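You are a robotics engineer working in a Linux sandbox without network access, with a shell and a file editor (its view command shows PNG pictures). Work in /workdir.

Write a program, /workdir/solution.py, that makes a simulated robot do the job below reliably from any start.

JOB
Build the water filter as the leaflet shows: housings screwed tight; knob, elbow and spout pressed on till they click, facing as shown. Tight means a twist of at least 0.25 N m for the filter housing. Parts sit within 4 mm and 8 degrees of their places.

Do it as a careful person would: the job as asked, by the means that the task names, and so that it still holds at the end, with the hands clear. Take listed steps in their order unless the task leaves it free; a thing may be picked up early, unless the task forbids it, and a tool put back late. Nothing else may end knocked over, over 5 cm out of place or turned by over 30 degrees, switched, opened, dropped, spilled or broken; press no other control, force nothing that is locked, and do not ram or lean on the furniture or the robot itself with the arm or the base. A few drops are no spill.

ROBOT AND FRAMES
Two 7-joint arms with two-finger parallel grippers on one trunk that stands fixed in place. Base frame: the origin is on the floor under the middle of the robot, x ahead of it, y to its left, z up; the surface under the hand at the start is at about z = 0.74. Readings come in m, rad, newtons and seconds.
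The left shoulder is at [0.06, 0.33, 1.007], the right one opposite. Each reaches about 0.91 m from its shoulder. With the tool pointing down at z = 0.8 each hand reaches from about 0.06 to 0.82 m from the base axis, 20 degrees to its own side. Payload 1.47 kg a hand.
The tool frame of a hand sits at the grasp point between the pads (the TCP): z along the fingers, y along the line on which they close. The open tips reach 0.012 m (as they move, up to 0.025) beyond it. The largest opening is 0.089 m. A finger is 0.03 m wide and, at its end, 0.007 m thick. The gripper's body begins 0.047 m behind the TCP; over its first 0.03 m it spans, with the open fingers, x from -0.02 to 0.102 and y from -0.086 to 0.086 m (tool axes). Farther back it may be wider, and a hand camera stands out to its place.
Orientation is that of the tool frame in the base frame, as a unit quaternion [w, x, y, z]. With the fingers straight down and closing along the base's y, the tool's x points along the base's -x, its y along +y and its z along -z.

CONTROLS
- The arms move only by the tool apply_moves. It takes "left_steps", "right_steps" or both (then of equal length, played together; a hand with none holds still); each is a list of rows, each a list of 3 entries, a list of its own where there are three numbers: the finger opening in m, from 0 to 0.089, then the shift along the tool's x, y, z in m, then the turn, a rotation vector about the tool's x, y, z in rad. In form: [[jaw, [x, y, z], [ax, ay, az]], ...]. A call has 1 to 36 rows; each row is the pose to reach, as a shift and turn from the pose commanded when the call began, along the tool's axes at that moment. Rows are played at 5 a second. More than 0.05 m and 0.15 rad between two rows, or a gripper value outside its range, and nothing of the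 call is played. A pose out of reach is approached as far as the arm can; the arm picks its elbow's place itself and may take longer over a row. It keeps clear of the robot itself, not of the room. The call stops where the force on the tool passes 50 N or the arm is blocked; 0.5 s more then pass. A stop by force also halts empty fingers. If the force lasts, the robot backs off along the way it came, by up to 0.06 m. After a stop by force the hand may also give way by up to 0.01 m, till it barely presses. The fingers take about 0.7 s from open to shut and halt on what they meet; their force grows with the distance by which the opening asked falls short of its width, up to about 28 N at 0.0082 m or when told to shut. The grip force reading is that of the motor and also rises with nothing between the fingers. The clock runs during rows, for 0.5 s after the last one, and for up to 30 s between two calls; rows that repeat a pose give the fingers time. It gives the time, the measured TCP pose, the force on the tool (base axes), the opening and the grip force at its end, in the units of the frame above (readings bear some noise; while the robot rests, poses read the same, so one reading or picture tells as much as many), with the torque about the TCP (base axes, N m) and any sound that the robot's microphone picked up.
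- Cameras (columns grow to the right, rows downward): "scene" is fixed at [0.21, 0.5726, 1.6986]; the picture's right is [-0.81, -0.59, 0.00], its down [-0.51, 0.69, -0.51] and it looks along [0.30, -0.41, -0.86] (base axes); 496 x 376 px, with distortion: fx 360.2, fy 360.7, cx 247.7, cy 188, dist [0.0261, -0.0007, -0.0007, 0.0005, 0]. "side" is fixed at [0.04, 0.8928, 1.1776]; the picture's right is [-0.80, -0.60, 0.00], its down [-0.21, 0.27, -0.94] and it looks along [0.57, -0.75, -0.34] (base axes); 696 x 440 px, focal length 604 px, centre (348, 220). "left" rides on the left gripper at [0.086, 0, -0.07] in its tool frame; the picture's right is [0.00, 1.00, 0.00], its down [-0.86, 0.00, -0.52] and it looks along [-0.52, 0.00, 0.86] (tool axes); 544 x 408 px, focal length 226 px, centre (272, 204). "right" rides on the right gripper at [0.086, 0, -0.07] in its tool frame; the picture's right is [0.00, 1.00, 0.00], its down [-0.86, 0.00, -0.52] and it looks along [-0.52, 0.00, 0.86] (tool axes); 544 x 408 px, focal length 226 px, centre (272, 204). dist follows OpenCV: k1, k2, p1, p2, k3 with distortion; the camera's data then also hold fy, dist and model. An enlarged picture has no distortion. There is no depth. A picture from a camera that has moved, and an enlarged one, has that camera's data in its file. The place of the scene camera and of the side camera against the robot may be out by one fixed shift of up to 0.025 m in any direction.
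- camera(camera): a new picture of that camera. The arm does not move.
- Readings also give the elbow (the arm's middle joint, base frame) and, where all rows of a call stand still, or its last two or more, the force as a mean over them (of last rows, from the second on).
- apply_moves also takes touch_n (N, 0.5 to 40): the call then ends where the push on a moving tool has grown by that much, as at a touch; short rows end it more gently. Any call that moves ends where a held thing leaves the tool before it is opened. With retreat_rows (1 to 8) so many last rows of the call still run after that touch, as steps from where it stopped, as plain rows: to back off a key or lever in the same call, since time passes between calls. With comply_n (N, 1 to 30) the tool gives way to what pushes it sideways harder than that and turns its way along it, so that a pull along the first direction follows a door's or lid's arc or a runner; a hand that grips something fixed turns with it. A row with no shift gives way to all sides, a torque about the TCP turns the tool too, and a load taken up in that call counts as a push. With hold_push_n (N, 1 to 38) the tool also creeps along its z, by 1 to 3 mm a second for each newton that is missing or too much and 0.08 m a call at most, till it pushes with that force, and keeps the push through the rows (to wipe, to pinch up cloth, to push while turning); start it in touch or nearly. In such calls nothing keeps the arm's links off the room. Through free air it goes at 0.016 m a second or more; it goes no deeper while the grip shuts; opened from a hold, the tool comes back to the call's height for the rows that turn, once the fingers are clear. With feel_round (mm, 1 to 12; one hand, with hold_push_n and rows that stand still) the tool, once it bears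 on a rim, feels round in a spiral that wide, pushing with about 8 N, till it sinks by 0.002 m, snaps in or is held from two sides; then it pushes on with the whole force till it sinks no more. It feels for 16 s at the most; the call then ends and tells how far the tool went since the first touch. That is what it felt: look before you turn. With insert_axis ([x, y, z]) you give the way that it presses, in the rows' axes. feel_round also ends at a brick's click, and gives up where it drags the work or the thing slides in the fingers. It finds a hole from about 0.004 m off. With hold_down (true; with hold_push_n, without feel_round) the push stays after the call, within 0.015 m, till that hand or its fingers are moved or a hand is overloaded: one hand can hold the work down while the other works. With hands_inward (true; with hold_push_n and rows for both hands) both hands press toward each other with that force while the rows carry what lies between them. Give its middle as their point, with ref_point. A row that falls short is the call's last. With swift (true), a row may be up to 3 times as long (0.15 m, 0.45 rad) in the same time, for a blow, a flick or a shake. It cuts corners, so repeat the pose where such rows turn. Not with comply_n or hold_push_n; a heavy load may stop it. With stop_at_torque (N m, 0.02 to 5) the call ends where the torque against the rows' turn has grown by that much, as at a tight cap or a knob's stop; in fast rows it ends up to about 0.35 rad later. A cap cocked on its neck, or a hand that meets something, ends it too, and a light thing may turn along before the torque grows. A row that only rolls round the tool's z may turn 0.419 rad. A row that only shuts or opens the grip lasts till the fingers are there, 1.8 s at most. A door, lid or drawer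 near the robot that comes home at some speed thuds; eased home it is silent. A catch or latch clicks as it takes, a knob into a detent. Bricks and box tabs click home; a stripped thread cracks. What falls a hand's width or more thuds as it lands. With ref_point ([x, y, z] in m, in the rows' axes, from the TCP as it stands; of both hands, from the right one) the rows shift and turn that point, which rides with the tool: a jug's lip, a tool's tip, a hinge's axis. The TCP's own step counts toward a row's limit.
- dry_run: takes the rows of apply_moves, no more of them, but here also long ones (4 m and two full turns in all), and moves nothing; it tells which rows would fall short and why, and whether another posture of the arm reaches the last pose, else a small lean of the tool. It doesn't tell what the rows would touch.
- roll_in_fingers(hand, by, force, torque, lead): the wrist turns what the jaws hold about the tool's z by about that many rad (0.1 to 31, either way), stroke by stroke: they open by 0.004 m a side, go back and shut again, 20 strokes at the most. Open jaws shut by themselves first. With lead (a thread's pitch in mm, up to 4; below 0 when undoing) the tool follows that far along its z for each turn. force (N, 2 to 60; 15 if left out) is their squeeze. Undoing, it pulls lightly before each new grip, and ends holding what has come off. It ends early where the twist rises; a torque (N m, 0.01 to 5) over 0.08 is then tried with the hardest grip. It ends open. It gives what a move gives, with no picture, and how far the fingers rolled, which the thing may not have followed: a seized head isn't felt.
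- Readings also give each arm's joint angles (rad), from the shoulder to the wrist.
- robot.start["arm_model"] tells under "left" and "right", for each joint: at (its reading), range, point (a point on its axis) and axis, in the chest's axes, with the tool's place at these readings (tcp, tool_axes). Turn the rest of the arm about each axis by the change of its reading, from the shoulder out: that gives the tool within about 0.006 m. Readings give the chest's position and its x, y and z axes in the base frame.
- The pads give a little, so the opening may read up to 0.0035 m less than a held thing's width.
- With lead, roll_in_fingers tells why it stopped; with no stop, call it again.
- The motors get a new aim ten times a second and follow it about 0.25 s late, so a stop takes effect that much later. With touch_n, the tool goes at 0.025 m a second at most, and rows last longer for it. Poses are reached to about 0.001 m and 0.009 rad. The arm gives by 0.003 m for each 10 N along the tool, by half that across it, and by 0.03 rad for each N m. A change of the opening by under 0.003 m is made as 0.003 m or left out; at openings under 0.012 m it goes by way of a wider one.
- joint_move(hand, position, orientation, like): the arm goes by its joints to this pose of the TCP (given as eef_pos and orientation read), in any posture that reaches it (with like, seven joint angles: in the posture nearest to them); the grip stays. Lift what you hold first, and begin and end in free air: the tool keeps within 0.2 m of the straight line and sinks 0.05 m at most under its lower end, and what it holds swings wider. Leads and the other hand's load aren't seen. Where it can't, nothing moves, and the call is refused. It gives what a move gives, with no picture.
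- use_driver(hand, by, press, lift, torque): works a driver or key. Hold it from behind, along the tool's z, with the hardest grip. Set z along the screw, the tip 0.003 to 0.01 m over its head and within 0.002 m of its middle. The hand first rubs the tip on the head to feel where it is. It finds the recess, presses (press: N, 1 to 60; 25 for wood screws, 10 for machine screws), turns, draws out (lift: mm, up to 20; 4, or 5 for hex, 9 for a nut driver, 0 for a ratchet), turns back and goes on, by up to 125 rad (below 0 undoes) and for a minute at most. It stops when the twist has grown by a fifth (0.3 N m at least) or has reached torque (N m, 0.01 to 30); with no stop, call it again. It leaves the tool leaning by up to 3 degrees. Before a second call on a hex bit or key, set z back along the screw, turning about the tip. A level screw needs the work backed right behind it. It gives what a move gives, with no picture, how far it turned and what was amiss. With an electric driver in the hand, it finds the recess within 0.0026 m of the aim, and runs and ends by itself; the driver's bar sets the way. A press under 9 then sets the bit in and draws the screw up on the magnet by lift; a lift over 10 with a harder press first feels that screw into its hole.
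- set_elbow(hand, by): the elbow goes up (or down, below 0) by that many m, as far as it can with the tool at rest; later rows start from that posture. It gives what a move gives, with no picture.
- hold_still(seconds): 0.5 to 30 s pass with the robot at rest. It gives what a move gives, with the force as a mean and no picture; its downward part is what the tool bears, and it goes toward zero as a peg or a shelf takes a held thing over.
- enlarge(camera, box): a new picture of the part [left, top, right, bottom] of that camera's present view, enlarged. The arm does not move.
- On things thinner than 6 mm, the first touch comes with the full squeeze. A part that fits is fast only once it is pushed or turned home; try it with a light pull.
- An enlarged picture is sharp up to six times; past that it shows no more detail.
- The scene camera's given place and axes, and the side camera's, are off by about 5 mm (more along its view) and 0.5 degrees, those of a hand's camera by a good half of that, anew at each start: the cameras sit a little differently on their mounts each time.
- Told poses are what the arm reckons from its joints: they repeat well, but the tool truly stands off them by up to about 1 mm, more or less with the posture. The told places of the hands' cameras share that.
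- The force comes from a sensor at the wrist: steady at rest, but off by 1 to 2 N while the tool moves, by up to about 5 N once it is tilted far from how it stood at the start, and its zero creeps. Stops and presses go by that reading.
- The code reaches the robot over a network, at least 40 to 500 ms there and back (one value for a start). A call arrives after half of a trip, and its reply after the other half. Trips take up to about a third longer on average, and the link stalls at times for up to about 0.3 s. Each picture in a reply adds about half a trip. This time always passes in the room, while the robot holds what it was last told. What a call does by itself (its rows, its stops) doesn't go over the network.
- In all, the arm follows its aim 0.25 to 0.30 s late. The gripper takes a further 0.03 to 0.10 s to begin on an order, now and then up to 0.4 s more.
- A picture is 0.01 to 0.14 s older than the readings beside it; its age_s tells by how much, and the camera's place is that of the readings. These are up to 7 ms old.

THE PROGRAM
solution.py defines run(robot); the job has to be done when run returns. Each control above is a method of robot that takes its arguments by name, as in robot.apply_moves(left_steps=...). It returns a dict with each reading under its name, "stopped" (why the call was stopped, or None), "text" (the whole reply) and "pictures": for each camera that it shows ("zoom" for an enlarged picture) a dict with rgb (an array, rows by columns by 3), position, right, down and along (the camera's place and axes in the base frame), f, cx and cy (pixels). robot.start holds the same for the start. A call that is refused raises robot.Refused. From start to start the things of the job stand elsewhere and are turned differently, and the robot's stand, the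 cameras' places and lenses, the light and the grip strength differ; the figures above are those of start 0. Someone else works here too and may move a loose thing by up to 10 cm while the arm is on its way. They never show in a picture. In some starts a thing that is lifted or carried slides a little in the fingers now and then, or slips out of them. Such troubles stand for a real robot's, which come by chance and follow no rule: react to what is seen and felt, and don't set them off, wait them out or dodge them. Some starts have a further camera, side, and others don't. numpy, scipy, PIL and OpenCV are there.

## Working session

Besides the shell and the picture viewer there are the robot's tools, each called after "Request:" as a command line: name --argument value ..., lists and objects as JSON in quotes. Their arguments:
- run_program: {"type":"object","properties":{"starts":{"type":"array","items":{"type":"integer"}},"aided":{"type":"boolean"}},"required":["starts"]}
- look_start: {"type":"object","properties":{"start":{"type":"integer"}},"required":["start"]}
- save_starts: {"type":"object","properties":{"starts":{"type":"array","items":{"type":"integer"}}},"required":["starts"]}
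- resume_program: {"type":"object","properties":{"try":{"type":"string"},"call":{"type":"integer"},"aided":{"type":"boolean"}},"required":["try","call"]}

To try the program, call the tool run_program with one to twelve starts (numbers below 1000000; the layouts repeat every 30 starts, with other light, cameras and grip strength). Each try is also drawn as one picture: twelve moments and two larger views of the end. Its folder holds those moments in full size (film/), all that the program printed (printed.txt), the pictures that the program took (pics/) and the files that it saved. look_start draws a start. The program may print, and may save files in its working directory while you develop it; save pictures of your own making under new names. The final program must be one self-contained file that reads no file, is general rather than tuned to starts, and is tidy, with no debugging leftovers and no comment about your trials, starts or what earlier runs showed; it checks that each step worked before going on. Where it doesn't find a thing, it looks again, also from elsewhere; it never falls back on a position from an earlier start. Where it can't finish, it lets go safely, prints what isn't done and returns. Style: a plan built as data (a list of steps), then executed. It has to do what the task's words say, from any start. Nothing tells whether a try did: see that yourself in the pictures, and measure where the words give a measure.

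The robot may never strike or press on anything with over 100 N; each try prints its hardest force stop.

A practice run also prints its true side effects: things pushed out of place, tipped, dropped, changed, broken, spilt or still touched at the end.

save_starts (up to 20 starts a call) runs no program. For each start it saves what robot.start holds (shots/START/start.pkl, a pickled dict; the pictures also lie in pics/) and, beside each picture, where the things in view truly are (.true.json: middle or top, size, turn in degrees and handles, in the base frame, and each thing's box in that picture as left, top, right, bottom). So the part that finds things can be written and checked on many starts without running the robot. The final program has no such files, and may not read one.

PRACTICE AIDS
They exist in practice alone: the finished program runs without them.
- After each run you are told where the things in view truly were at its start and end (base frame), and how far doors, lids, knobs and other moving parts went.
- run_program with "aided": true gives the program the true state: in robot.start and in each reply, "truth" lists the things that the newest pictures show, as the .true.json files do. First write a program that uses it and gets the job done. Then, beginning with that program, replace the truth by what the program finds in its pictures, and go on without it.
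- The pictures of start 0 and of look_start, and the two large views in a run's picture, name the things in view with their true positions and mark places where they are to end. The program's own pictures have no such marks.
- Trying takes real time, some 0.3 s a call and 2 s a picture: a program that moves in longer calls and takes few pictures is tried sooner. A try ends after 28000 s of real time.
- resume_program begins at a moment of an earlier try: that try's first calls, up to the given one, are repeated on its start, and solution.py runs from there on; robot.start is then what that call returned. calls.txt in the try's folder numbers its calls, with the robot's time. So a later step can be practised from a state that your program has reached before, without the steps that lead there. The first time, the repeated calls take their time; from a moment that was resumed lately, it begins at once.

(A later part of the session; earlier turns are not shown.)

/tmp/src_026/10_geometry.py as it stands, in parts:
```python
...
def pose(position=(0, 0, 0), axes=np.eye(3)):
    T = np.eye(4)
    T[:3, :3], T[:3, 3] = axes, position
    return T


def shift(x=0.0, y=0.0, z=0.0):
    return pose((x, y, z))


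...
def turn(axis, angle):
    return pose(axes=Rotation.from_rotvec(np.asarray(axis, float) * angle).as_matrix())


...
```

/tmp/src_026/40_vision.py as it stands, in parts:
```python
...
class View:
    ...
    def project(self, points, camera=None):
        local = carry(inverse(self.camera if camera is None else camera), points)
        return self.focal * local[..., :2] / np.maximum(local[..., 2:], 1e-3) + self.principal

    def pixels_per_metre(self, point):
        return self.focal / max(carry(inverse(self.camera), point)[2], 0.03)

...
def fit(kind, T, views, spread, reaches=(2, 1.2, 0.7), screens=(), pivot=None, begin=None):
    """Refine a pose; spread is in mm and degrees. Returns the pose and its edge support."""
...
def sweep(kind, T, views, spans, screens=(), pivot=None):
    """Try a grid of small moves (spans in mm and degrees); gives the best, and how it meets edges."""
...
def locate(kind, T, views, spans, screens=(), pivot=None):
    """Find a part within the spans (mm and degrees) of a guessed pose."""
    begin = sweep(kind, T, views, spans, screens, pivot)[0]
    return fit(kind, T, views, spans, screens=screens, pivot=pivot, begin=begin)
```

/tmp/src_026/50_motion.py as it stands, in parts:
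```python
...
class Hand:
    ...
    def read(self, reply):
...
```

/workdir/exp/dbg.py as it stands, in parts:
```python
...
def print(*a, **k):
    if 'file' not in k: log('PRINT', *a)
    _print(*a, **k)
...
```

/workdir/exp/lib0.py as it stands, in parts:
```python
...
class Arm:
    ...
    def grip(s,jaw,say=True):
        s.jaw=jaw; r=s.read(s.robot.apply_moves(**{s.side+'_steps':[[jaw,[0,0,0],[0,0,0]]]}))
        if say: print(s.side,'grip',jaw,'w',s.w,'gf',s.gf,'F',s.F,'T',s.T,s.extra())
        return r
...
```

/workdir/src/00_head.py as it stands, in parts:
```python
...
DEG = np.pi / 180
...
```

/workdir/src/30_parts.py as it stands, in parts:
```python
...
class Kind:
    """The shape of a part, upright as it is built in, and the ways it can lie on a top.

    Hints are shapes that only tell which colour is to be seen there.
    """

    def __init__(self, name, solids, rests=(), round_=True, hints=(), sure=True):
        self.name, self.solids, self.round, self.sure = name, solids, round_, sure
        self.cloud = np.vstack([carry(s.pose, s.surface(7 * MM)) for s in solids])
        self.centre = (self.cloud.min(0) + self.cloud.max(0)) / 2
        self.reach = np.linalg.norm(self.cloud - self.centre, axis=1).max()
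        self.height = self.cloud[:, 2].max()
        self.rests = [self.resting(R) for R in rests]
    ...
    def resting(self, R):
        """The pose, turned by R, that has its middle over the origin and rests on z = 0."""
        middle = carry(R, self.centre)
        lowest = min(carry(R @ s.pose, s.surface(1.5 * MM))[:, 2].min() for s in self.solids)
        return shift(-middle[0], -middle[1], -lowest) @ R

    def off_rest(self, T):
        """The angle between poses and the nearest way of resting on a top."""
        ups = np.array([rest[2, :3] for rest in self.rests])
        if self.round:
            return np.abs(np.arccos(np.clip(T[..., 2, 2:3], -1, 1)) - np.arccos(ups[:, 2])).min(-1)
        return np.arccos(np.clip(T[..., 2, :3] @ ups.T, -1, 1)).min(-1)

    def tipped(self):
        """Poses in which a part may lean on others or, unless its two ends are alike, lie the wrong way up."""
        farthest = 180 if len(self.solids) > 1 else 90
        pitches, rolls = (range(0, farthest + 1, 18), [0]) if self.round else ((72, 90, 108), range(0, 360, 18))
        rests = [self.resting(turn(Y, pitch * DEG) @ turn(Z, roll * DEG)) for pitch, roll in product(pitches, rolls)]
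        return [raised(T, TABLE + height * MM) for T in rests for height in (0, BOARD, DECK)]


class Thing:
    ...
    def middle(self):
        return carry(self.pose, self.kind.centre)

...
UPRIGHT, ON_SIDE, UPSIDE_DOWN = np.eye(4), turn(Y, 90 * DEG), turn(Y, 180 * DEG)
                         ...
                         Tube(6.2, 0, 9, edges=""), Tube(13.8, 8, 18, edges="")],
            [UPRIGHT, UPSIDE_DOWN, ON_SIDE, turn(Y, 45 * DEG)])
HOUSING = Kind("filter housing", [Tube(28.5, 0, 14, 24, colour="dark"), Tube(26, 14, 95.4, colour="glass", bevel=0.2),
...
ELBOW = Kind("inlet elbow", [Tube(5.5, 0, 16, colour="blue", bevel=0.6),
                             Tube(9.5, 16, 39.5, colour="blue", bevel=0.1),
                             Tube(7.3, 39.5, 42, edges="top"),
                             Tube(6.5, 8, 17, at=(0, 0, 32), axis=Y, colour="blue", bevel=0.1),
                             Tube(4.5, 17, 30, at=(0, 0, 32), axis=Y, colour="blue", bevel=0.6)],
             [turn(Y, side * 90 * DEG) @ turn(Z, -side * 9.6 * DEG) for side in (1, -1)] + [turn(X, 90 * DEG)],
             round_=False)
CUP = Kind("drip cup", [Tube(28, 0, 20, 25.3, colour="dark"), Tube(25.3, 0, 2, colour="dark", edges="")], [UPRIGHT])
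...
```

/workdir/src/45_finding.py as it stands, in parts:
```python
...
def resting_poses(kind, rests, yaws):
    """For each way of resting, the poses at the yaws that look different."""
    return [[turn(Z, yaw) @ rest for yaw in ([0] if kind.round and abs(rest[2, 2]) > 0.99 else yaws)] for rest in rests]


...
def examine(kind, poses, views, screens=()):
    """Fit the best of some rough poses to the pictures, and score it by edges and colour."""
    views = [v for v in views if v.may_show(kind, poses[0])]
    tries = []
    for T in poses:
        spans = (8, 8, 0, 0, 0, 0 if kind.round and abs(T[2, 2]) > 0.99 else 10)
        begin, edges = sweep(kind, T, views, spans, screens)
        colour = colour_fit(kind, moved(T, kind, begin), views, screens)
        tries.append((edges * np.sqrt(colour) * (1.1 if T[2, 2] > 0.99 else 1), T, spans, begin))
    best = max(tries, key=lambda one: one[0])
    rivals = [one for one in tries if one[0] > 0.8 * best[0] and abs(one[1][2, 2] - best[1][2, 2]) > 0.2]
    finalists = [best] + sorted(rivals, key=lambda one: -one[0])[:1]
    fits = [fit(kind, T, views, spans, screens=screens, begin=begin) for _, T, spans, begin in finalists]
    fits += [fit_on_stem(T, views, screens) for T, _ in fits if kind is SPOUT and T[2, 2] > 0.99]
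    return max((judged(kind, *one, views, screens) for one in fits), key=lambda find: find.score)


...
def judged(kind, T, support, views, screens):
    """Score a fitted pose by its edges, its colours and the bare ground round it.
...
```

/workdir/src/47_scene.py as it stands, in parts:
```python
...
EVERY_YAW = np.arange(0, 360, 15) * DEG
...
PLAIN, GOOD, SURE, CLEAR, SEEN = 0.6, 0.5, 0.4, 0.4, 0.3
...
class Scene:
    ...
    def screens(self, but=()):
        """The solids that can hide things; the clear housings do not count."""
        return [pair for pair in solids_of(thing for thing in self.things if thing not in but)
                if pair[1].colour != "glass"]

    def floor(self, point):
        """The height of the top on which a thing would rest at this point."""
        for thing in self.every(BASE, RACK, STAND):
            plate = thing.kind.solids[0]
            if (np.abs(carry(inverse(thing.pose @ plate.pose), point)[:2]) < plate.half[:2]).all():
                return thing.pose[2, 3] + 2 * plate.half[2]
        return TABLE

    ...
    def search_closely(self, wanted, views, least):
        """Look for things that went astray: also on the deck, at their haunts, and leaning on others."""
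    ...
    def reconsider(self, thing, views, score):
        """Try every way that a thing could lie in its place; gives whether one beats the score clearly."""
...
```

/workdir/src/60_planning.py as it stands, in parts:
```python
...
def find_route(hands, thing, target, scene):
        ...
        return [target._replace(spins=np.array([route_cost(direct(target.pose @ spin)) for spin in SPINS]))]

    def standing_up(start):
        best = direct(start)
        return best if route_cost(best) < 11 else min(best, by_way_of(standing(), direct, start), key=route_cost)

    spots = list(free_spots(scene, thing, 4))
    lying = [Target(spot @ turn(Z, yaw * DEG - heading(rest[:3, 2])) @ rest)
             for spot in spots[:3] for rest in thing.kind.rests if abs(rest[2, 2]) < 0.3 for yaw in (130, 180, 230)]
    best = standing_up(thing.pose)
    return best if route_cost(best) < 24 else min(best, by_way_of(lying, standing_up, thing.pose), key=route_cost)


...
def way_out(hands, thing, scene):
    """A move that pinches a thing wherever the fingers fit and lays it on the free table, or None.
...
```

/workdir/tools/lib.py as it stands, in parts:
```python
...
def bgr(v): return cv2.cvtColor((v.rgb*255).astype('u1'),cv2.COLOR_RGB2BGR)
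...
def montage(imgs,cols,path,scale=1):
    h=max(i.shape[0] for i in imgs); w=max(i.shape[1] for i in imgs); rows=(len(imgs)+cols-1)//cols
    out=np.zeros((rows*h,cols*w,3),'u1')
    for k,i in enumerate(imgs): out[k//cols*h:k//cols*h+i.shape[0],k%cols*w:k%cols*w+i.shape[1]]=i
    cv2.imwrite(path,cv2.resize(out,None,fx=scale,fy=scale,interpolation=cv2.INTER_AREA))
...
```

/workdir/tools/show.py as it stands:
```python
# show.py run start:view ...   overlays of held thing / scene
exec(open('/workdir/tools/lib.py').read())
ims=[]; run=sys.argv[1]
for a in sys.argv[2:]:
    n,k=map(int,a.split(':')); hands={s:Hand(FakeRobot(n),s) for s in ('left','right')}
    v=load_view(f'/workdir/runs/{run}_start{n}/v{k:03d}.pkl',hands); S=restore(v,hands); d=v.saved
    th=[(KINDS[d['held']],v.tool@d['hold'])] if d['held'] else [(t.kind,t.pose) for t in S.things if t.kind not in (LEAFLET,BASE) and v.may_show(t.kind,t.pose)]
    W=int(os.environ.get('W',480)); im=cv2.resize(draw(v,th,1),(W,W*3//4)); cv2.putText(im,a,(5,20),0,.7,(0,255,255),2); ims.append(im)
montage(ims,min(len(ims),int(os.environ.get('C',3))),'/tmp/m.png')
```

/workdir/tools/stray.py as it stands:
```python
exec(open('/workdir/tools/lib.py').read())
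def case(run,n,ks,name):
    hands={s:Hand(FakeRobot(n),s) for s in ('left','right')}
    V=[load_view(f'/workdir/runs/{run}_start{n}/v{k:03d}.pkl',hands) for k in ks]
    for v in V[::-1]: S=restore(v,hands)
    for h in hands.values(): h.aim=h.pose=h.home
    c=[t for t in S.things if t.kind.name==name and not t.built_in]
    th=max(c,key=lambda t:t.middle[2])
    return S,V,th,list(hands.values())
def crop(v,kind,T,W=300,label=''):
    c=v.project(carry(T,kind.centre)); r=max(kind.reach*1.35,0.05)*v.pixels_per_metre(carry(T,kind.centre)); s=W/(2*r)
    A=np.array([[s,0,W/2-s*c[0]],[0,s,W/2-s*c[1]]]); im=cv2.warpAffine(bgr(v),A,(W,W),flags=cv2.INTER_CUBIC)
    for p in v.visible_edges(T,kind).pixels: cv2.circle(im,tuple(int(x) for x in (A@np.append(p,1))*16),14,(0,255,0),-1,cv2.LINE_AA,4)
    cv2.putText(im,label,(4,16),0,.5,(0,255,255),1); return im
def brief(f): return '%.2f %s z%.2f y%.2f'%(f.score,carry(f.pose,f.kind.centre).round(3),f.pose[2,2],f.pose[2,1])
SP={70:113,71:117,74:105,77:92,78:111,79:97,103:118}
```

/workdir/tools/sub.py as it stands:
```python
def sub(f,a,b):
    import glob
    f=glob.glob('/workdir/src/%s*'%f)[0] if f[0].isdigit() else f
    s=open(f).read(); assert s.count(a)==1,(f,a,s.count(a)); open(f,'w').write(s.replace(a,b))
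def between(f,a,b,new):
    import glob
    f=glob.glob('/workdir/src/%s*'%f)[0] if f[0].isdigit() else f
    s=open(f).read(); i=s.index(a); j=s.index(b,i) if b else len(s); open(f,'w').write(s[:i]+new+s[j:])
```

```bash
cd /workdir; L=runs/028_start208/log.txt; n=$(grep -n "DONE knob" $L | cut -d: -f1); tail -n +$n $L | cut -c1-220 | head -60
```

```text
[461 1160s] DONE knob pressed onto the valve
[462 1165s]   . r [0.5153 0.1298 0.9668] w88.8 F [0.3 0.3 0.7] J3 0.5 J7 0.7 E1.26 
[463 1166s]   . r [0.5153 0.1298 0.9668] w88.8 F [0.4 0.3 0.7] J3 0.5 J7 0.7 E1.26 
[464 1166s] locate v75 outline of the base  sup 0.99 col 0.00 moved [ 0.3 -0.7  0. ] [0.  0.  0.2] 
[464 1166s] TAKE [ 0.676 -0.234  0.748] inlet elbow r c5.7 g4.9 w42 p90 [yaw-126 lean5>yaw-90 lean5] to [ 0.436 -0.01   0.749]
[465 1200s]   . r [ 0.6617 -0.2537  0.8383] w54.0 F [0.1 0.4 0.5] J3 0.4 J7 -0.7 E1.22 
[466 1201s]   . r [ 0.6617 -0.2536  0.8386] w54.0 F [0.3 0.5 0.4] J3 0.4 J7 -0.7 E1.22 
[467 1201s] locate v76 inlet elbow  sup 0.52 col 0.66 moved [ 0.3 -0.4  0. ] [ 0.  -0.   1.8] 
[467 1201s] SIGHT inlet elbow 0.4255230210811678 [ 0.6876 -0.2551  0.7495] yaw 54.9
[468 1204s]   . r [ 0.6631 -0.2538  0.8387] w54.0 F [0.3 0.4 0.2] J3 0.4 J7 -0.7 E1.22 
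[469 1207s]   . r [ 0.6647 -0.252   0.773 ] w54.0 F [0.5 0.3 0.4] J3 0.4 J7 -0.7 E1.20 
[470 1209s]   . r [ 0.6647 -0.2519  0.7687] w54.0 F [0.1 0.3 0.4] J3 0.4 J7 -0.7 E1.20 
[471 1210s]   . r [ 0.6646 -0.2519  0.7687] w42.0 F [0.1 0.2 0.3] J3 0.4 J7 -0.7 E1.20 
[472 1213s]   . r [ 0.6643 -0.2514  0.8036] w42.0 F [0.3 0.1 0.4] J3 0.4 J7 -0.7 E1.21 
[473 1216s]   . r [ 0.5684 -0.2166  0.8825] w0.0 F [0.6 0.1 0.2] J3 0.5 J7 -0.8 E1.28 stopped in row 6 (right hand): the held thing left the tool; the commanded pose is now the heard: thud
[474 1217s]   . r [ 0.5681 -0.2171  0.8828] w20.0 F [0.2 0.5 0.2] J3 0.5 J7 -0.8 E1.28 
[474 1217s] PRINT elbow pressed into the i: the inlet elbow slipped out of the fingers
[475 1219s]   . r [ 0.4925 -0.2903  0.9789] w88.8 F [0.4 0.3 0.5] J3 0.4 J7 -2.2 E1.30 
[477 1221s]   . r [ 0.6481 -0.2536  0.9715] w88.8 F [ 0.6  0.2 -0.4] J3 0.4 J7 -1.7 E1.21 
[479 1222s]   . r [ 0.5818 -0.1984  0.9743] w88.8 F [ 0.7  0.4 -0.5] J3 0.5 J7 -1.9 E1.28 
[480 1222s] doubtful v79 [('inlet elbow', [0.578, -0.198, 0.862])]
[480 1222s] claim inlet elb 0.39 [ 0.461 -0.134  0.76 ] z0.0 | inlet elb 0.35 [ 0.463 -0.136  0.764] z0.1 | inlet elb 0.34 [ 0.461 -0.132  0.76 ] z0.0 | inlet elb 0.32 [ 0.462 -0.132  0.759] z0.0 | inlet elb 0.27 [ 0.466
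[481 1239s]   . r [ 0.4693 -0.0731  1.0608] w88.8 F [ 0.5  0.3 -0.2] J3 0.6 J7 -1.9 E1.30 
[483 1242s]   . r [ 0.6439 -0.22    1.051 ] w88.8 F [ 0.7  0.4 -0.1] J3 0.5 J7 -1.7 E1.23 
[485 1244s]   . r [ 0.4462 -0.3735  1.0566] w88.8 F [0.7 0.5 0.3] J3 0.3 J7 -2.3 E1.30 
[487 1246s]   . r [ 0.6547 -0.515   1.0535] w88.8 F [0.7 0.4 0.4] J3 0.3 J7 -1.8 E1.22 
[489 1249s]   . r [ 0.4772 -0.5692  1.0528] w88.8 F [1.  0.5 0.4] J3 0.1 J7 -2.0 E1.30 
[490 1249s] doubtful v84 [('inlet elbow', [0.578, -0.198, 0.862])]
[490 1249s] claim inlet elb 0.41 [ 0.461 -0.134  0.76 ] z0.0 | inlet elb 0.36 [ 0.462 -0.132  0.76 ] z0.0 | inlet elb 0.35 [ 0.462 -0.136  0.763] z0.0 | inlet elb 0.34 [ 0.462 -0.132  0.759] z0.0 | inlet elb 0.32 [ 0.46 
[491 1278s]   . r [ 0.3328 -0.5167  1.04  ] w88.8 F [0.4 0.1 0.3] J3 0.2 J7 -2.0 E1.29 
[492 1281s]   . l [0.5108 0.1501 0.9673] w88.8 F [ 0.4 -0.9  0.2] J3 1.2 J7 0.1 E1.28 
[493 1282s]   . l [0.5107 0.1502 0.9673] w88.8 F [ 0.7 -1.1  0.4] J3 1.2 J7 0.1 E1.28 
[494 1282s] locate v85 outline of the base  sup 0.75 col 0.00 moved [ 0.4 -0.9  0. ] [0.  0.  0.1] 
[494 1282s] TAKE [ 0.461 -0.134  0.76 ] inlet elbow r c1.0 g1.0 w19 p90 [yaw154 lean0>yaw-50 lean0] to [ 0.429 -0.106  0.75 ]
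[495 1315s]   . l [0.3321 0.5166 1.0404] w88.8 F [ 0.4 -1.7  0.5] J3 -0.0 J7 -1.8 E1.29 
[496 1319s]   . r [ 0.4665 -0.1368  0.8408] w32.8 F [ 0.  -0.1  0.2] J3 1.7 J7 0.4 E1.24 
[497 1320s]   . r [ 0.4673 -0.1371  0.841 ] w32.8 F [0.  0.1 0.4] J3 1.7 J7 0.3 E1.24 
[498 1320s] locate v86 inlet elbow  sup 0.30 col 0.77 moved [-1.8 -1.6  0. ] [0.  0.  8.5] 
[498 1320s] SIGHT inlet elbow 0.2681884481183335 [ 0.4418 -0.1249  0.7495] yaw 64.3
[498 1320s] PRINT elbow pressed into the i: the inlet elbow is not where it was
[499 1324s]   . r [ 0.4671 -0.1376  0.9   ] w32.8 F [-0.1  0.2  0.4] J3 1.6 J7 0.4 E1.26 
[500 1328s]   . r [ 0.3329 -0.517   1.0407] w32.8 F [-0.2  0.   0.5] J3 0.2 J7 -1.9 E1.29 
[501 1330s]   . r [ 0.3858 -0.2216  0.9814] w88.8 F [0.8 0.1 0.3] J3 0.4 J7 -2.3 E1.28 
[503 1332s]   . r [ 0.5539 -0.183   0.9703] w88.8 F [ 0.2  0.1 -0.7] J3 0.5 J7 -1.8 E1.26 
[505 1334s]   . r [ 0.4745 -0.1289  0.975 ] w88.8 F [ 0.6  0.4 -0.4] J3 0.6 J7 -2.0 E1.30 
[506 1334s] doubtful v89 []
[506 1334s] claim inlet elb 0.35 [ 0.462 -0.135  0.76 ] z0.0 | inlet elb 0.35 [ 0.462 -0.135  0.76 ] z0.0 | inlet elb 0.35 [ 0.462 -0.135  0.76 ] z0.0 | inlet elb 0.32 [ 0.462 -0.136  0.76 ] z0.1 | inlet elb 0.32 [ 0.463
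[507 1351s]   . r [ 0.4689 -0.0725  1.0616] w88.8 F [0.7 0.1 0.1] J3 0.6 J7 -1.9 E1.30 
[509 1354s]   . r [ 0.6438 -0.2204  1.0511] w88.8 F [0.6 0.4 0. ] J3 0.4 J7 -1.7 E1.23 
[511 1356s]   . r [ 0.4464 -0.3732  1.0564] w88.8 F [0.9 0.7 0.5] J3 0.2 J7 -2.3 E1.30 
[513 1358s]   . r [ 0.6545 -0.5154  1.0541] w88.8 F [0.5 0.3 0.7] J3 0.2 J7 -1.8 E1.22 
[515 1360s]   . r [ 0.4771 -0.5695  1.0524] w88.8 F [0.7 0.4 0.7] J3 0.1 J7 -2.0 E1.30 
[516 1360s] doubtful v94 []
[516 1360s] claim inlet elb 0.36 [ 0.462 -0.135  0.76 ] z0.0 | inlet elb 0.36 [ 0.462 -0.135  0.76 ] z0.0 | inlet elb 0.34 [ 0.462 -0.135  0.76 ] z0.0 | inlet elb 0.34 [ 0.457 -0.145  0.751] z-0.1 | inlet elb 0.33 [ 0.45
[517 1388s]   . r [ 0.3324 -0.5169  1.0402] w88.8 F [-0.2 -0.2  0.2] J3 0.2 J7 -2.0 E1.29 
[518 1392s]   . l [0.4689 0.0731 1.0603] w88.8 F [ 0.4 -0.8  0.7] J3 0.4 J7 -1.9 E1.30 
[520 1395s]   . l [0.6443 0.2199 1.052 ] w88.8 F [ 0.5 -1.   0.8] J3 0.3 J7 -1.8 E1.23 
[522 1398s]   . l [0.4461 0.3741 1.0575] w88.8 F [ 0.5 -1.3  0.7] J3 0.1 J7 -2.2 E1.30 
[524 1401s]   . l [0.6542 0.5164 1.0545] w88.8 F [ 0.1 -0.9  0.8] J3 0.1 J7 -1.8 E1.23 
[526 1404s]   . l [0.4768 0.5702 1.0528] w88.8 F [ 0.7 -1.6  0.4] J3 -0.1 J7 -2.0 E1.30 
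```

View /workdir/runs/028_start208/film.png

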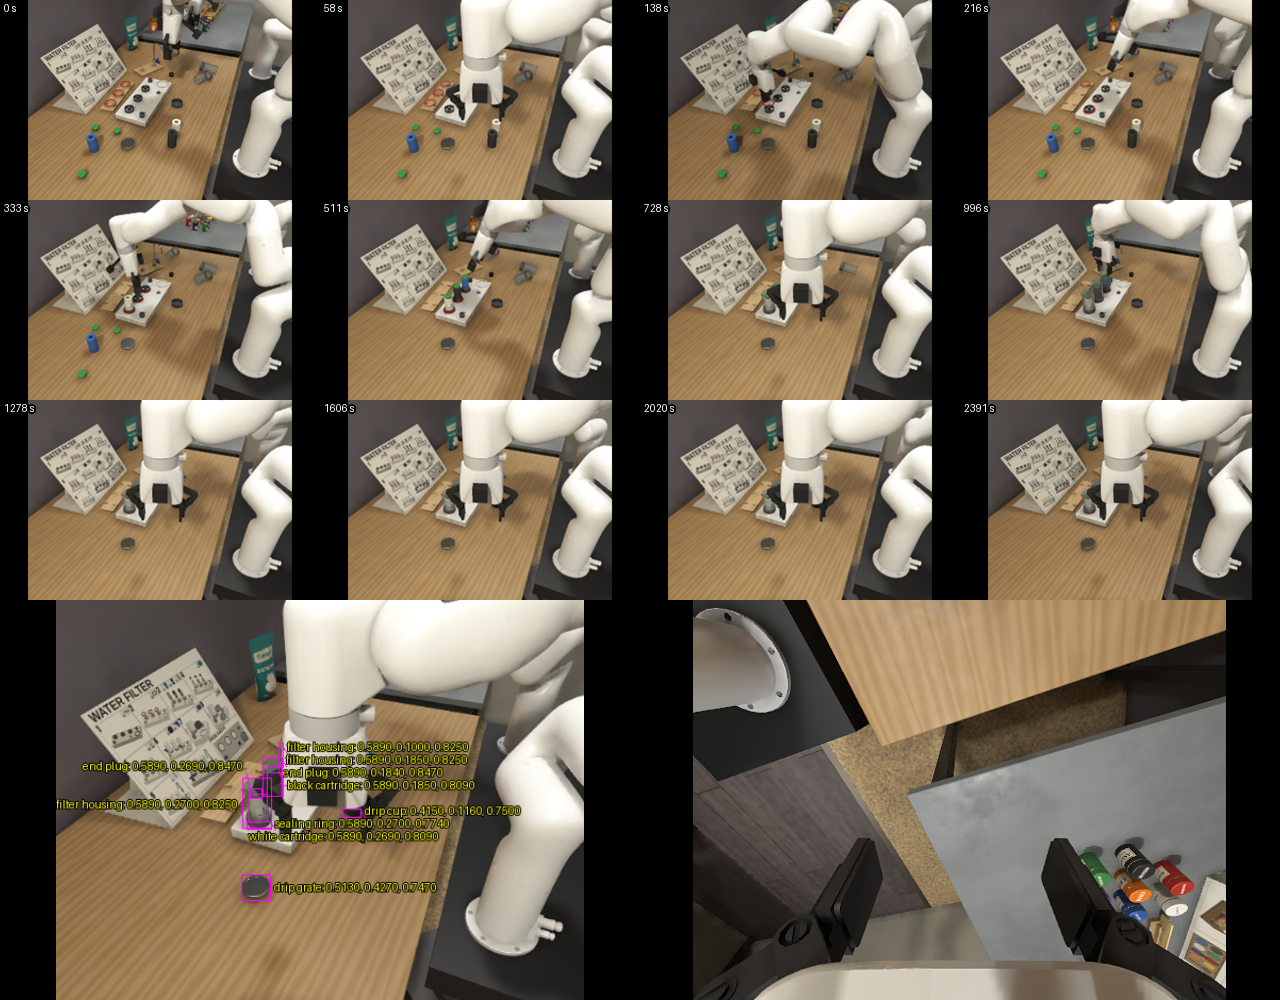

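```bash
cd /workdir; grep -o "inlet elb[^|]*" runs/028_start208/log.txt | head -8; grep -n "claim" runs/028_start208/log.txt | head -8 | cut -c1-60; W=480 C=3 python3 tools/show.py 028 208:76 208:86 208:88
```

```text
inlet elb 0.57 [ 0.676 -0.234  0.748] z0.0 
inlet elb 0.33 [0.627 0.497 0.748] z0.0 
inlet elbow r c5.7 g4.9 w42 p90 [yaw-126 lean5>yaw-90 lean5] to [ 0.436 -0.01   0.749]
inlet elbow  sup 0.52 col 0.66 moved [ 0.3 -0.4  0. ] [ 0.  -0.   1.8] 
inlet elbow 0.4255230210811678 [ 0.6876 -0.2551  0.7495] yaw 54.9
inlet elbow slipped out of the fingers
inlet elbow', [0.578, -0.198, 0.862])]
inlet elb 0.39 [ 0.461 -0.134  0.76 ] z0.0 
15:[24 34s] claim base 0.39 [0.564 0.145 0.764] z1.0 LEFT []
36:[50 87s] claim sealing r 0.93 [0.709 0.248 0.762] z1.0 | 
37:[50 87s] claim leaflet 0.66 [0.885 0.138 0.87 ] z1.0 | le
38:[50 87s] claim spout 0.51 [ 0.634 -0.161  0.832] z1.0 | s
39:[50 87s] claim drip grat 0.82 [0.416 0.116 0.747] z1.0 | 
546:[480 1222s] claim inlet elb 0.39 [ 0.461 -0.134  0.76 ] 
553:[490 1249s] claim inlet elb 0.41 [ 0.461 -0.134  0.76 ] 
571:[506 1334s] claim inlet elb 0.35 [ 0.462 -0.135  0.76 ] 
```

View /tmp/m.png

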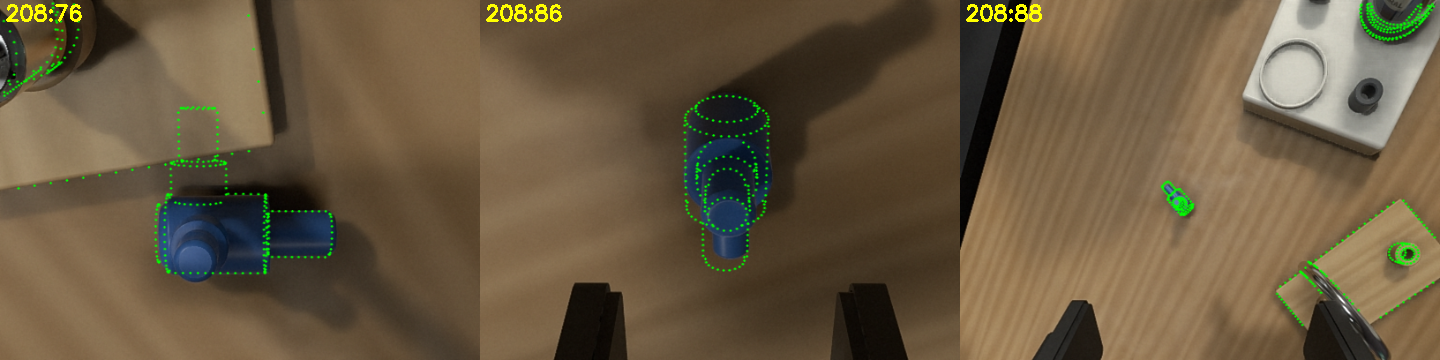

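```bash
cd /workdir; python3 - <<'E'
exec(open('/workdir/tools/stray.py').read())
S,V,th,hands=case('028',208,(86,87,88,89),'inlet elbow'); ims=[]
for v in V:
    c=v.project(np.array([0.461,-0.135,0.761])); r=0.035*v.pixels_per_metre(np.array([0.461,-0.135,0.761])); W=330; s=W/(2*r)
    ims.append(cv2.warpAffine(bgr(v),np.array([[s,0,W/2-s*c[0]],[0,s,W/2-s*c[1]]]),(W,W),flags=cv2.INTER_CUBIC))
montage(ims,4,'/tmp/m.png')
E
```

```text
(no output)
```

View /tmp/m.png

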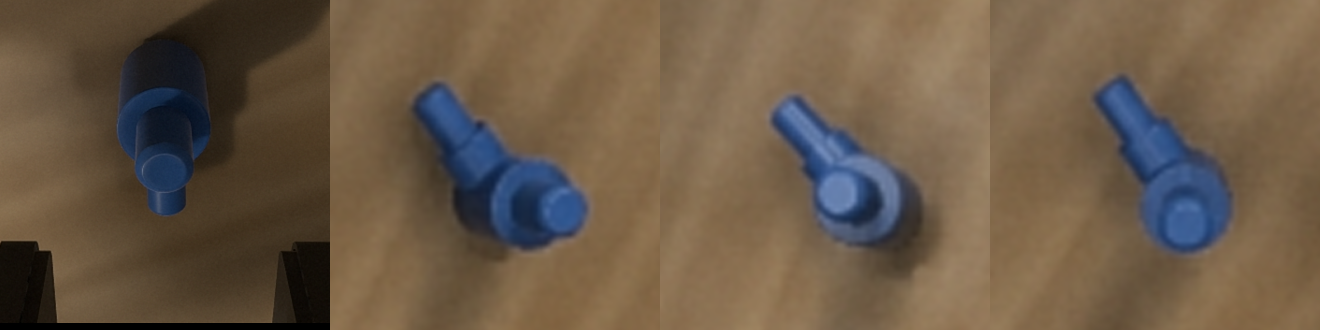

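```bash
cd /workdir; python3 - <<'E'
exec(open('tools/sub.py').read())
sub('30','''        farthest = 180 if len(self.solids) > 1 else 90
        pitches, rolls = (range(0, farthest + 1, 18), [0]) if self.round else ((72, 90, 108), range(0, 360, 18))
        rests = [self.resting(turn(Y, pitch * DEG) @ turn(Z, roll * DEG)) for pitch, roll in product(pitches, rolls)]
''','''        pitches = range(0, 181 if len(self.solids) > 1 else 91, 18)
        turns = (product(pitches, [0]) if self.round
                 else {*product(pitches, (90, 270)), *product((72, 90, 108), range(0, 360, 18))})
        rests = [self.resting(turn(Y, pitch * DEG) @ turn(Z, roll * DEG)) for pitch, roll in turns]
''')
sub('45','''    rivals = [one for one in tries if one[0] > 0.8 * best[0] and abs(one[1][2, 2] - best[1][2, 2]) > 0.2]
    finalists = [best] + sorted(rivals, key=lambda one: -one[0])[:1]
''','''    by_rest = {tuple(one[1][2, :3].round(1)): one for one in sorted(tries, key=lambda one: one[0])}
    finalists = [one for one in by_rest.values() if one[0] >= 0.75 * best]
''')
sub('45','''    best = max(tries, key=lambda one: one[0])
    by_rest''','''    best = max(one[0] for one in tries)
    by_rest''')
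E
cat > /tmp/t7.py <<'E'
exec(open('/workdir/tools/stray.py').read())
S,V,th,hands=case('028',208,(76,),'inlet elbow')
place = shift(*th.middle[:2], S.floor(th.middle)); sc=S.screens([th])
for group in resting_poses(ELBOW, ELBOW.rests, EVERY_YAW):
    poses=[place@T for T in group]; print('rest',brief(examine(ELBOW,poses,V,sc)), max(sweep(ELBOW,T,V,(8,8,0,0,0,10),sc)[1] for T in poses))
print(S.reconsider(th,V,0.425),th.middle,th.pose[2,:3])
S,V,th,hands=case('028',208,range(77,80),'inlet elbow'); t0=time.time()
old=S.claim
def claim(wanted,finds,least):
    print([brief(f) for f in sorted(finds,key=lambda f:-f.score)[:4]]); return old(wanted,finds,least)
S.claim=claim
print(S.search_closely([th],V,SURE),time.time()-t0,th.leans)
m=way_out(hands,th,S); print(m.hand.side,m.cost,m.grip.width,(th.pose@m.hold)[:3,2],m.target.pose[2,:3],ELBOW.off_rest(m.target.pose)/DEG,m.target.pose[:3,3])
E
python3 /tmp/t7.py; python3 /tmp/t1.py 028:208
```

```text
rest 0.23 [ 0.676 -0.232  0.748] z0.00 y-0.17 0.38865546218487396
rest 0.40 [ 0.678 -0.234  0.748] z0.00 y-0.17 0.5065743944636678
rest 0.50 [ 0.671 -0.242  0.76 ] z0.00 y1.00 0.6716686674669868
False [ 0.676  -0.2343  0.7479] [ 0.986  -0.1668  0.    ]
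['0.64 [ 0.462 -0.135  0.76 ] z-1.00 y-0.01', '0.64 [ 0.462 -0.135  0.76 ] z-1.00 y-0.01', '0.64 [ 0.462 -0.135  0.76 ] z-1.00 y-0.01', '0.63 [ 0.462 -0.135  0.76 ] z-1.00 y-0.01']
[] 12.667522430419922 True
right 7.24170136977099 0.019 [ 0.3138 -0.136  -0.9397] [ 0.      0.8615 -0.5077] 30.512381437264896 [ 0.4982 -0.1155  0.7689]
028:208 [('0.40', [0.671, -0.243, 0.76], '1.00'), ('0.22', [0.633, 0.494, 0.748], '-0.17')] 3s
     r c7.9 w42 p90>yaw-90 lean0 z0.0 [0.44 0.  ] ; l c7.7 w19 p-40>yaw-90 lean39 z1.0 [0.52 0.29] 59s
```

```bash
cd /workdir; cat > /tmp/t7.py <<'E'
exec(open('/workdir/tools/stray.py').read())
ims=[]
for run,n,ks in (('028',208,(76,)),('026',28,(79,)),('026',28,(81,)),('026',28,(82,)),('026',28,(87,)),('026',28,(92,)),('026',28,(97,)),('026',28,(99,))):
    S,V,th,hands=case(run,n,ks,'inlet elbow')
    place = shift(*th.middle[:2], S.floor(th.middle)); sc=S.screens([th])
    group=resting_poses(ELBOW, ELBOW.rests, EVERY_YAW)[2]
    f=examine(ELBOW,[place@T for T in group],V,sc)
    T,s=locate(ELBOW,f.pose,V,(2,2,0,0,0,25),sc,pivot=f.pose)
    T,s=fit(ELBOW,T,V,(1.5,1.5,1.5,2,2,3),screens=sc,pivot=T@pose(ELBOW.centre))
    g=judged(ELBOW,T,s,V,sc)
    print(n,ks,brief(f),'| rolled',brief(g),'roll %.0f'%np.degrees(np.arcsin(T[2,0])))
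    ims.append(crop(V[0],ELBOW,T,320))
montage(ims,4,'/tmp/m.png')
E
python3 /tmp/t7.py
```

```text
208 (76,) 0.50 [ 0.671 -0.242  0.76 ] z0.00 y1.00 | rolled 0.69 [ 0.672 -0.242  0.76 ] z0.00 y0.98 roll 10
28 (79,) 0.45 [ 0.67  -0.243  0.76 ] z0.00 y1.00 | rolled 0.70 [ 0.671 -0.242  0.761] z-0.00 y0.98 roll 10
28 (81,) 0.32 [ 0.414 -0.007  0.76 ] z0.00 y1.00 | rolled 0.58 [ 0.414 -0.006  0.761] z0.02 y0.98 roll 12
28 (82,) 0.29 [ 0.414 -0.005  0.76 ] z0.00 y1.00 | rolled 0.35 [ 0.414 -0.005  0.76 ] z0.01 y1.00 roll 2
28 (87,) 0.40 [0.416 0.004 0.76 ] z0.00 y1.00 | rolled 0.71 [0.416 0.004 0.76 ] z0.01 y0.98 roll 11
28 (92,) 0.45 [0.416 0.019 0.76 ] z0.00 y1.00 | rolled 0.42 [0.416 0.018 0.76 ] z0.02 y0.99 roll -6
28 (97,) 0.45 [0.415 0.007 0.76 ] z0.00 y1.00 | rolled 0.44 [0.416 0.007 0.759] z-0.01 y1.00 roll 0
28 (99,) 0.46 [ 0.422 -0.083  0.76 ] z0.00 y1.00 | rolled 0.47 [ 0.423 -0.083  0.761] z0.00 y1.00 roll 5
```

View /tmp/m.png

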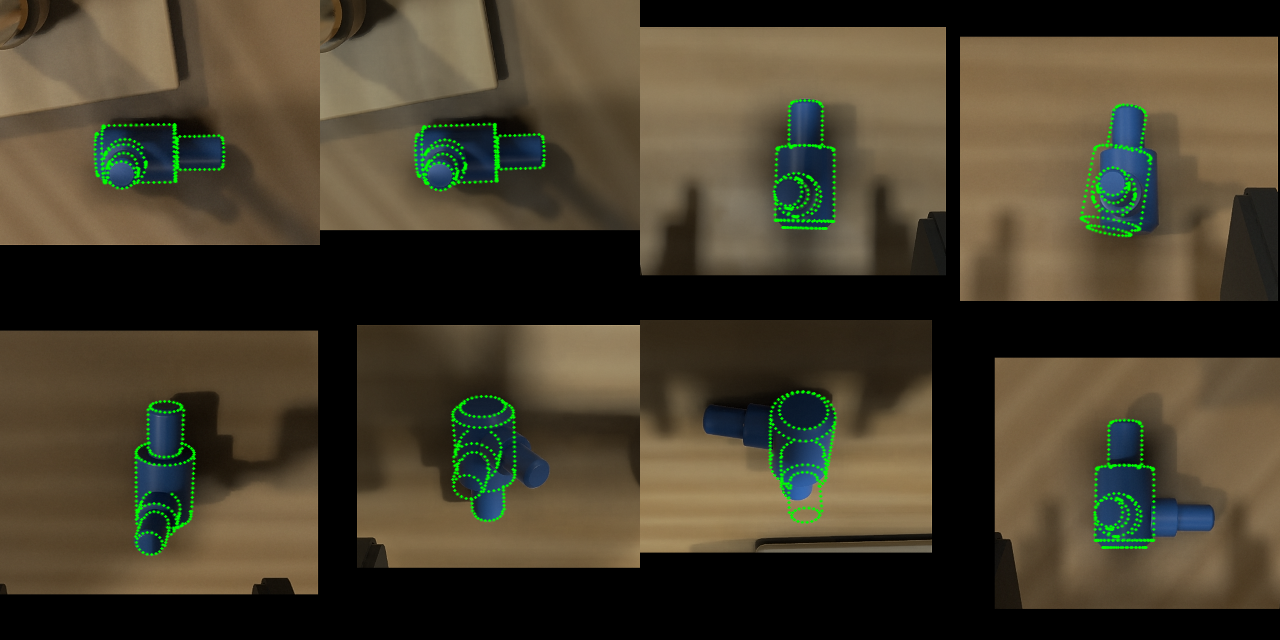

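```bash
cd /workdir; python3 - <<'E'
exec(open('tools/sub.py').read())
sub('30','''             [turn(Y, side * 90 * DEG) @ turn(Z, -side * 9.6 * DEG) for side in (1, -1)] + [turn(X, 90 * DEG)],
             round_=False)''','''             [turn(X, 90 * DEG) @ turn(Z, side * roll * DEG) for roll in (99.6, 10.5, 31, 52) for side in (1, -1)],
             round_=False)''')
sub('30','[UPRIGHT, UPSIDE_DOWN, ON_SIDE, turn(Y, 45 * DEG)])','[UPRIGHT, ON_SIDE, UPSIDE_DOWN, turn(Y, 45 * DEG)])')
sub('30','''    Hints are shapes that only tell which colour is to be seen there.
''','''    The first two rests are the steady ones. Hints are shapes that only tell which colour is to be seen there.
''')
sub('60','''             for spot in spots[:3] for rest in thing.kind.rests if abs(rest[2, 2]) < 0.3 for yaw in (130, 180, 230)]''',
'''             for spot, rest, yaw in product(spots[:3], thing.kind.rests[:2], (130, 180, 230)) if abs(rest[2, 2]) < 0.3]''')
E
cat > /tmp/t7.py <<'E'
exec(open('/workdir/tools/stray.py').read())
for run,n,ks in (('028',208,(76,)),('026',28,(79,)),('026',28,(81,)),('026',28,(82,)),('026',28,(87,)),('026',28,(92,)),('026',28,(97,)),('026',28,(99,))):
    S,V,th,hands=case(run,n,ks,'inlet elbow'); t0=time.time()
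    place = shift(*th.middle[:2], S.floor(th.middle)); sc=S.screens([th])
    f=examine(ELBOW,[place@T for g in resting_poses(ELBOW, ELBOW.rests, EVERY_YAW) for T in g],V,sc)
    print(n,ks,brief(f),'roll %.0f'%np.degrees(np.arctan2(f.pose[2,0],f.pose[2,1])),'%.0fs'%(time.time()-t0),flush=True)
E
(python3 /tmp/t7.py > /tmp/o1 2>&1;  python3 /tmp/t1.py 026:20 026:21 026:26 >> /tmp/o1 2>&1 &  python3 /tmp/t1.py 028:208 026:28 026:22 026:23 > /tmp/o2 2>&1; wait); cat /tmp/o1 /tmp/o2
```

```text
208 (76,) 0.68 [ 0.672 -0.242  0.76 ] z0.00 y0.98 roll 10 5s
28 (79,) 0.71 [ 0.671 -0.242  0.76 ] z0.00 y0.98 roll 10 5s
28 (81,) 0.58 [ 0.414 -0.006  0.76 ] z0.00 y0.98 roll 10 5s
28 (82,) 0.73 [ 0.414 -0.007  0.76 ] z0.00 y0.98 roll 10 5s
28 (87,) 0.72 [0.416 0.004 0.76 ] z0.00 y0.98 roll 10 5s
28 (92,) 0.58 [0.416 0.025 0.758] z0.00 y0.86 roll 31 5s
28 (97,) 0.81 [ 0.414 -0.003  0.748] z0.00 y-0.17 roll -100 5s
28 (99,) 0.74 [ 0.415 -0.09   0.748] z0.00 y-0.17 roll -100 5s
026:20 [('0.58', [0.441, -0.084, 0.748], '-0.17'), ('0.29', [0.482, 0.307, 0.758], '0.86')] 6s
     l c5.7 w40 p-50>yaw20 lean50 z1.0 [0.52 0.18] ; l c2.0 w40 p10>yaw170 lean9 z1.0 [0.52 0.18] 32s
026:21 [('0.46', [0.72, -0.163, 0.748], '-0.17'), ('0.19', [0.663, 0.306, 0.756], '0.62'), ('0.12', [0.728, 0.291, 0.756], '0.62')] 7s
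     r c1.5 w40 p-90>yaw180 lean0 z0.0 [ 0.44 -0.01] ; l c5.6 w40 p-40>yaw-54 lean39 z1.0 [0.52 0.14] ; r c1.2 w40 p10>yaw-170 lean9 z1.0 [0.52 0.14] 42s
026:26 [('0.61', [0.624, -0.144, 0.748], '-0.17'), ('0.30', [0.694, 0.196, 0.758], '0.86')] 7s
     r c2.3 w19 p90>yaw-50 lean0 z0.0 [ 0.42 -0.02] ; l c5.4 w40 p-40>yaw20 lean39 z1.0 [0.52 0.18] ; l c2.0 w40 p10>yaw170 lean9 z1.0 [0.52 0.18] 56s
028:208 [('0.43', [0.671, -0.242, 0.76], '0.98'), ('0.30', [0.629, 0.494, 0.758], '0.86')] 6s
      41s
026:28 [('0.65', [0.67, -0.241, 0.76], '0.98'), ('0.35', [0.628, 0.497, 0.758], '0.86')] 5s
      42s
026:22 [('0.80', [0.633, -0.315, 0.76], '-0.17'), ('0.23', [0.677, 0.287, 0.756], '0.62')] 7s
     r c2.1 w40 p90>yaw-50 lean0 z0.0 [ 0.42 -0.02] ; l c5.6 w40 p-50>yaw-54 lean50 z1.0 [0.52 0.08] ; r c1.2 w40 p10>yaw-170 lean9 z1.0 [0.52 0.08] 43s
026:23 [('0.50', [0.431, -0.258, 0.748], '-0.17'), ('0.24', [0.413, 0.343, 0.758], '0.86')] 8s
     r c0.8 w40 p90>yaw-50 lean0 z0.0 [ 0.42 -0.11] ; l c5.8 w40 p-50>yaw-84 lean50 z1.0 [0.52 0.24] ; l c3.3 w19 p30>yaw89 lean29 z1.0 [0.52 0.24] 69s
```

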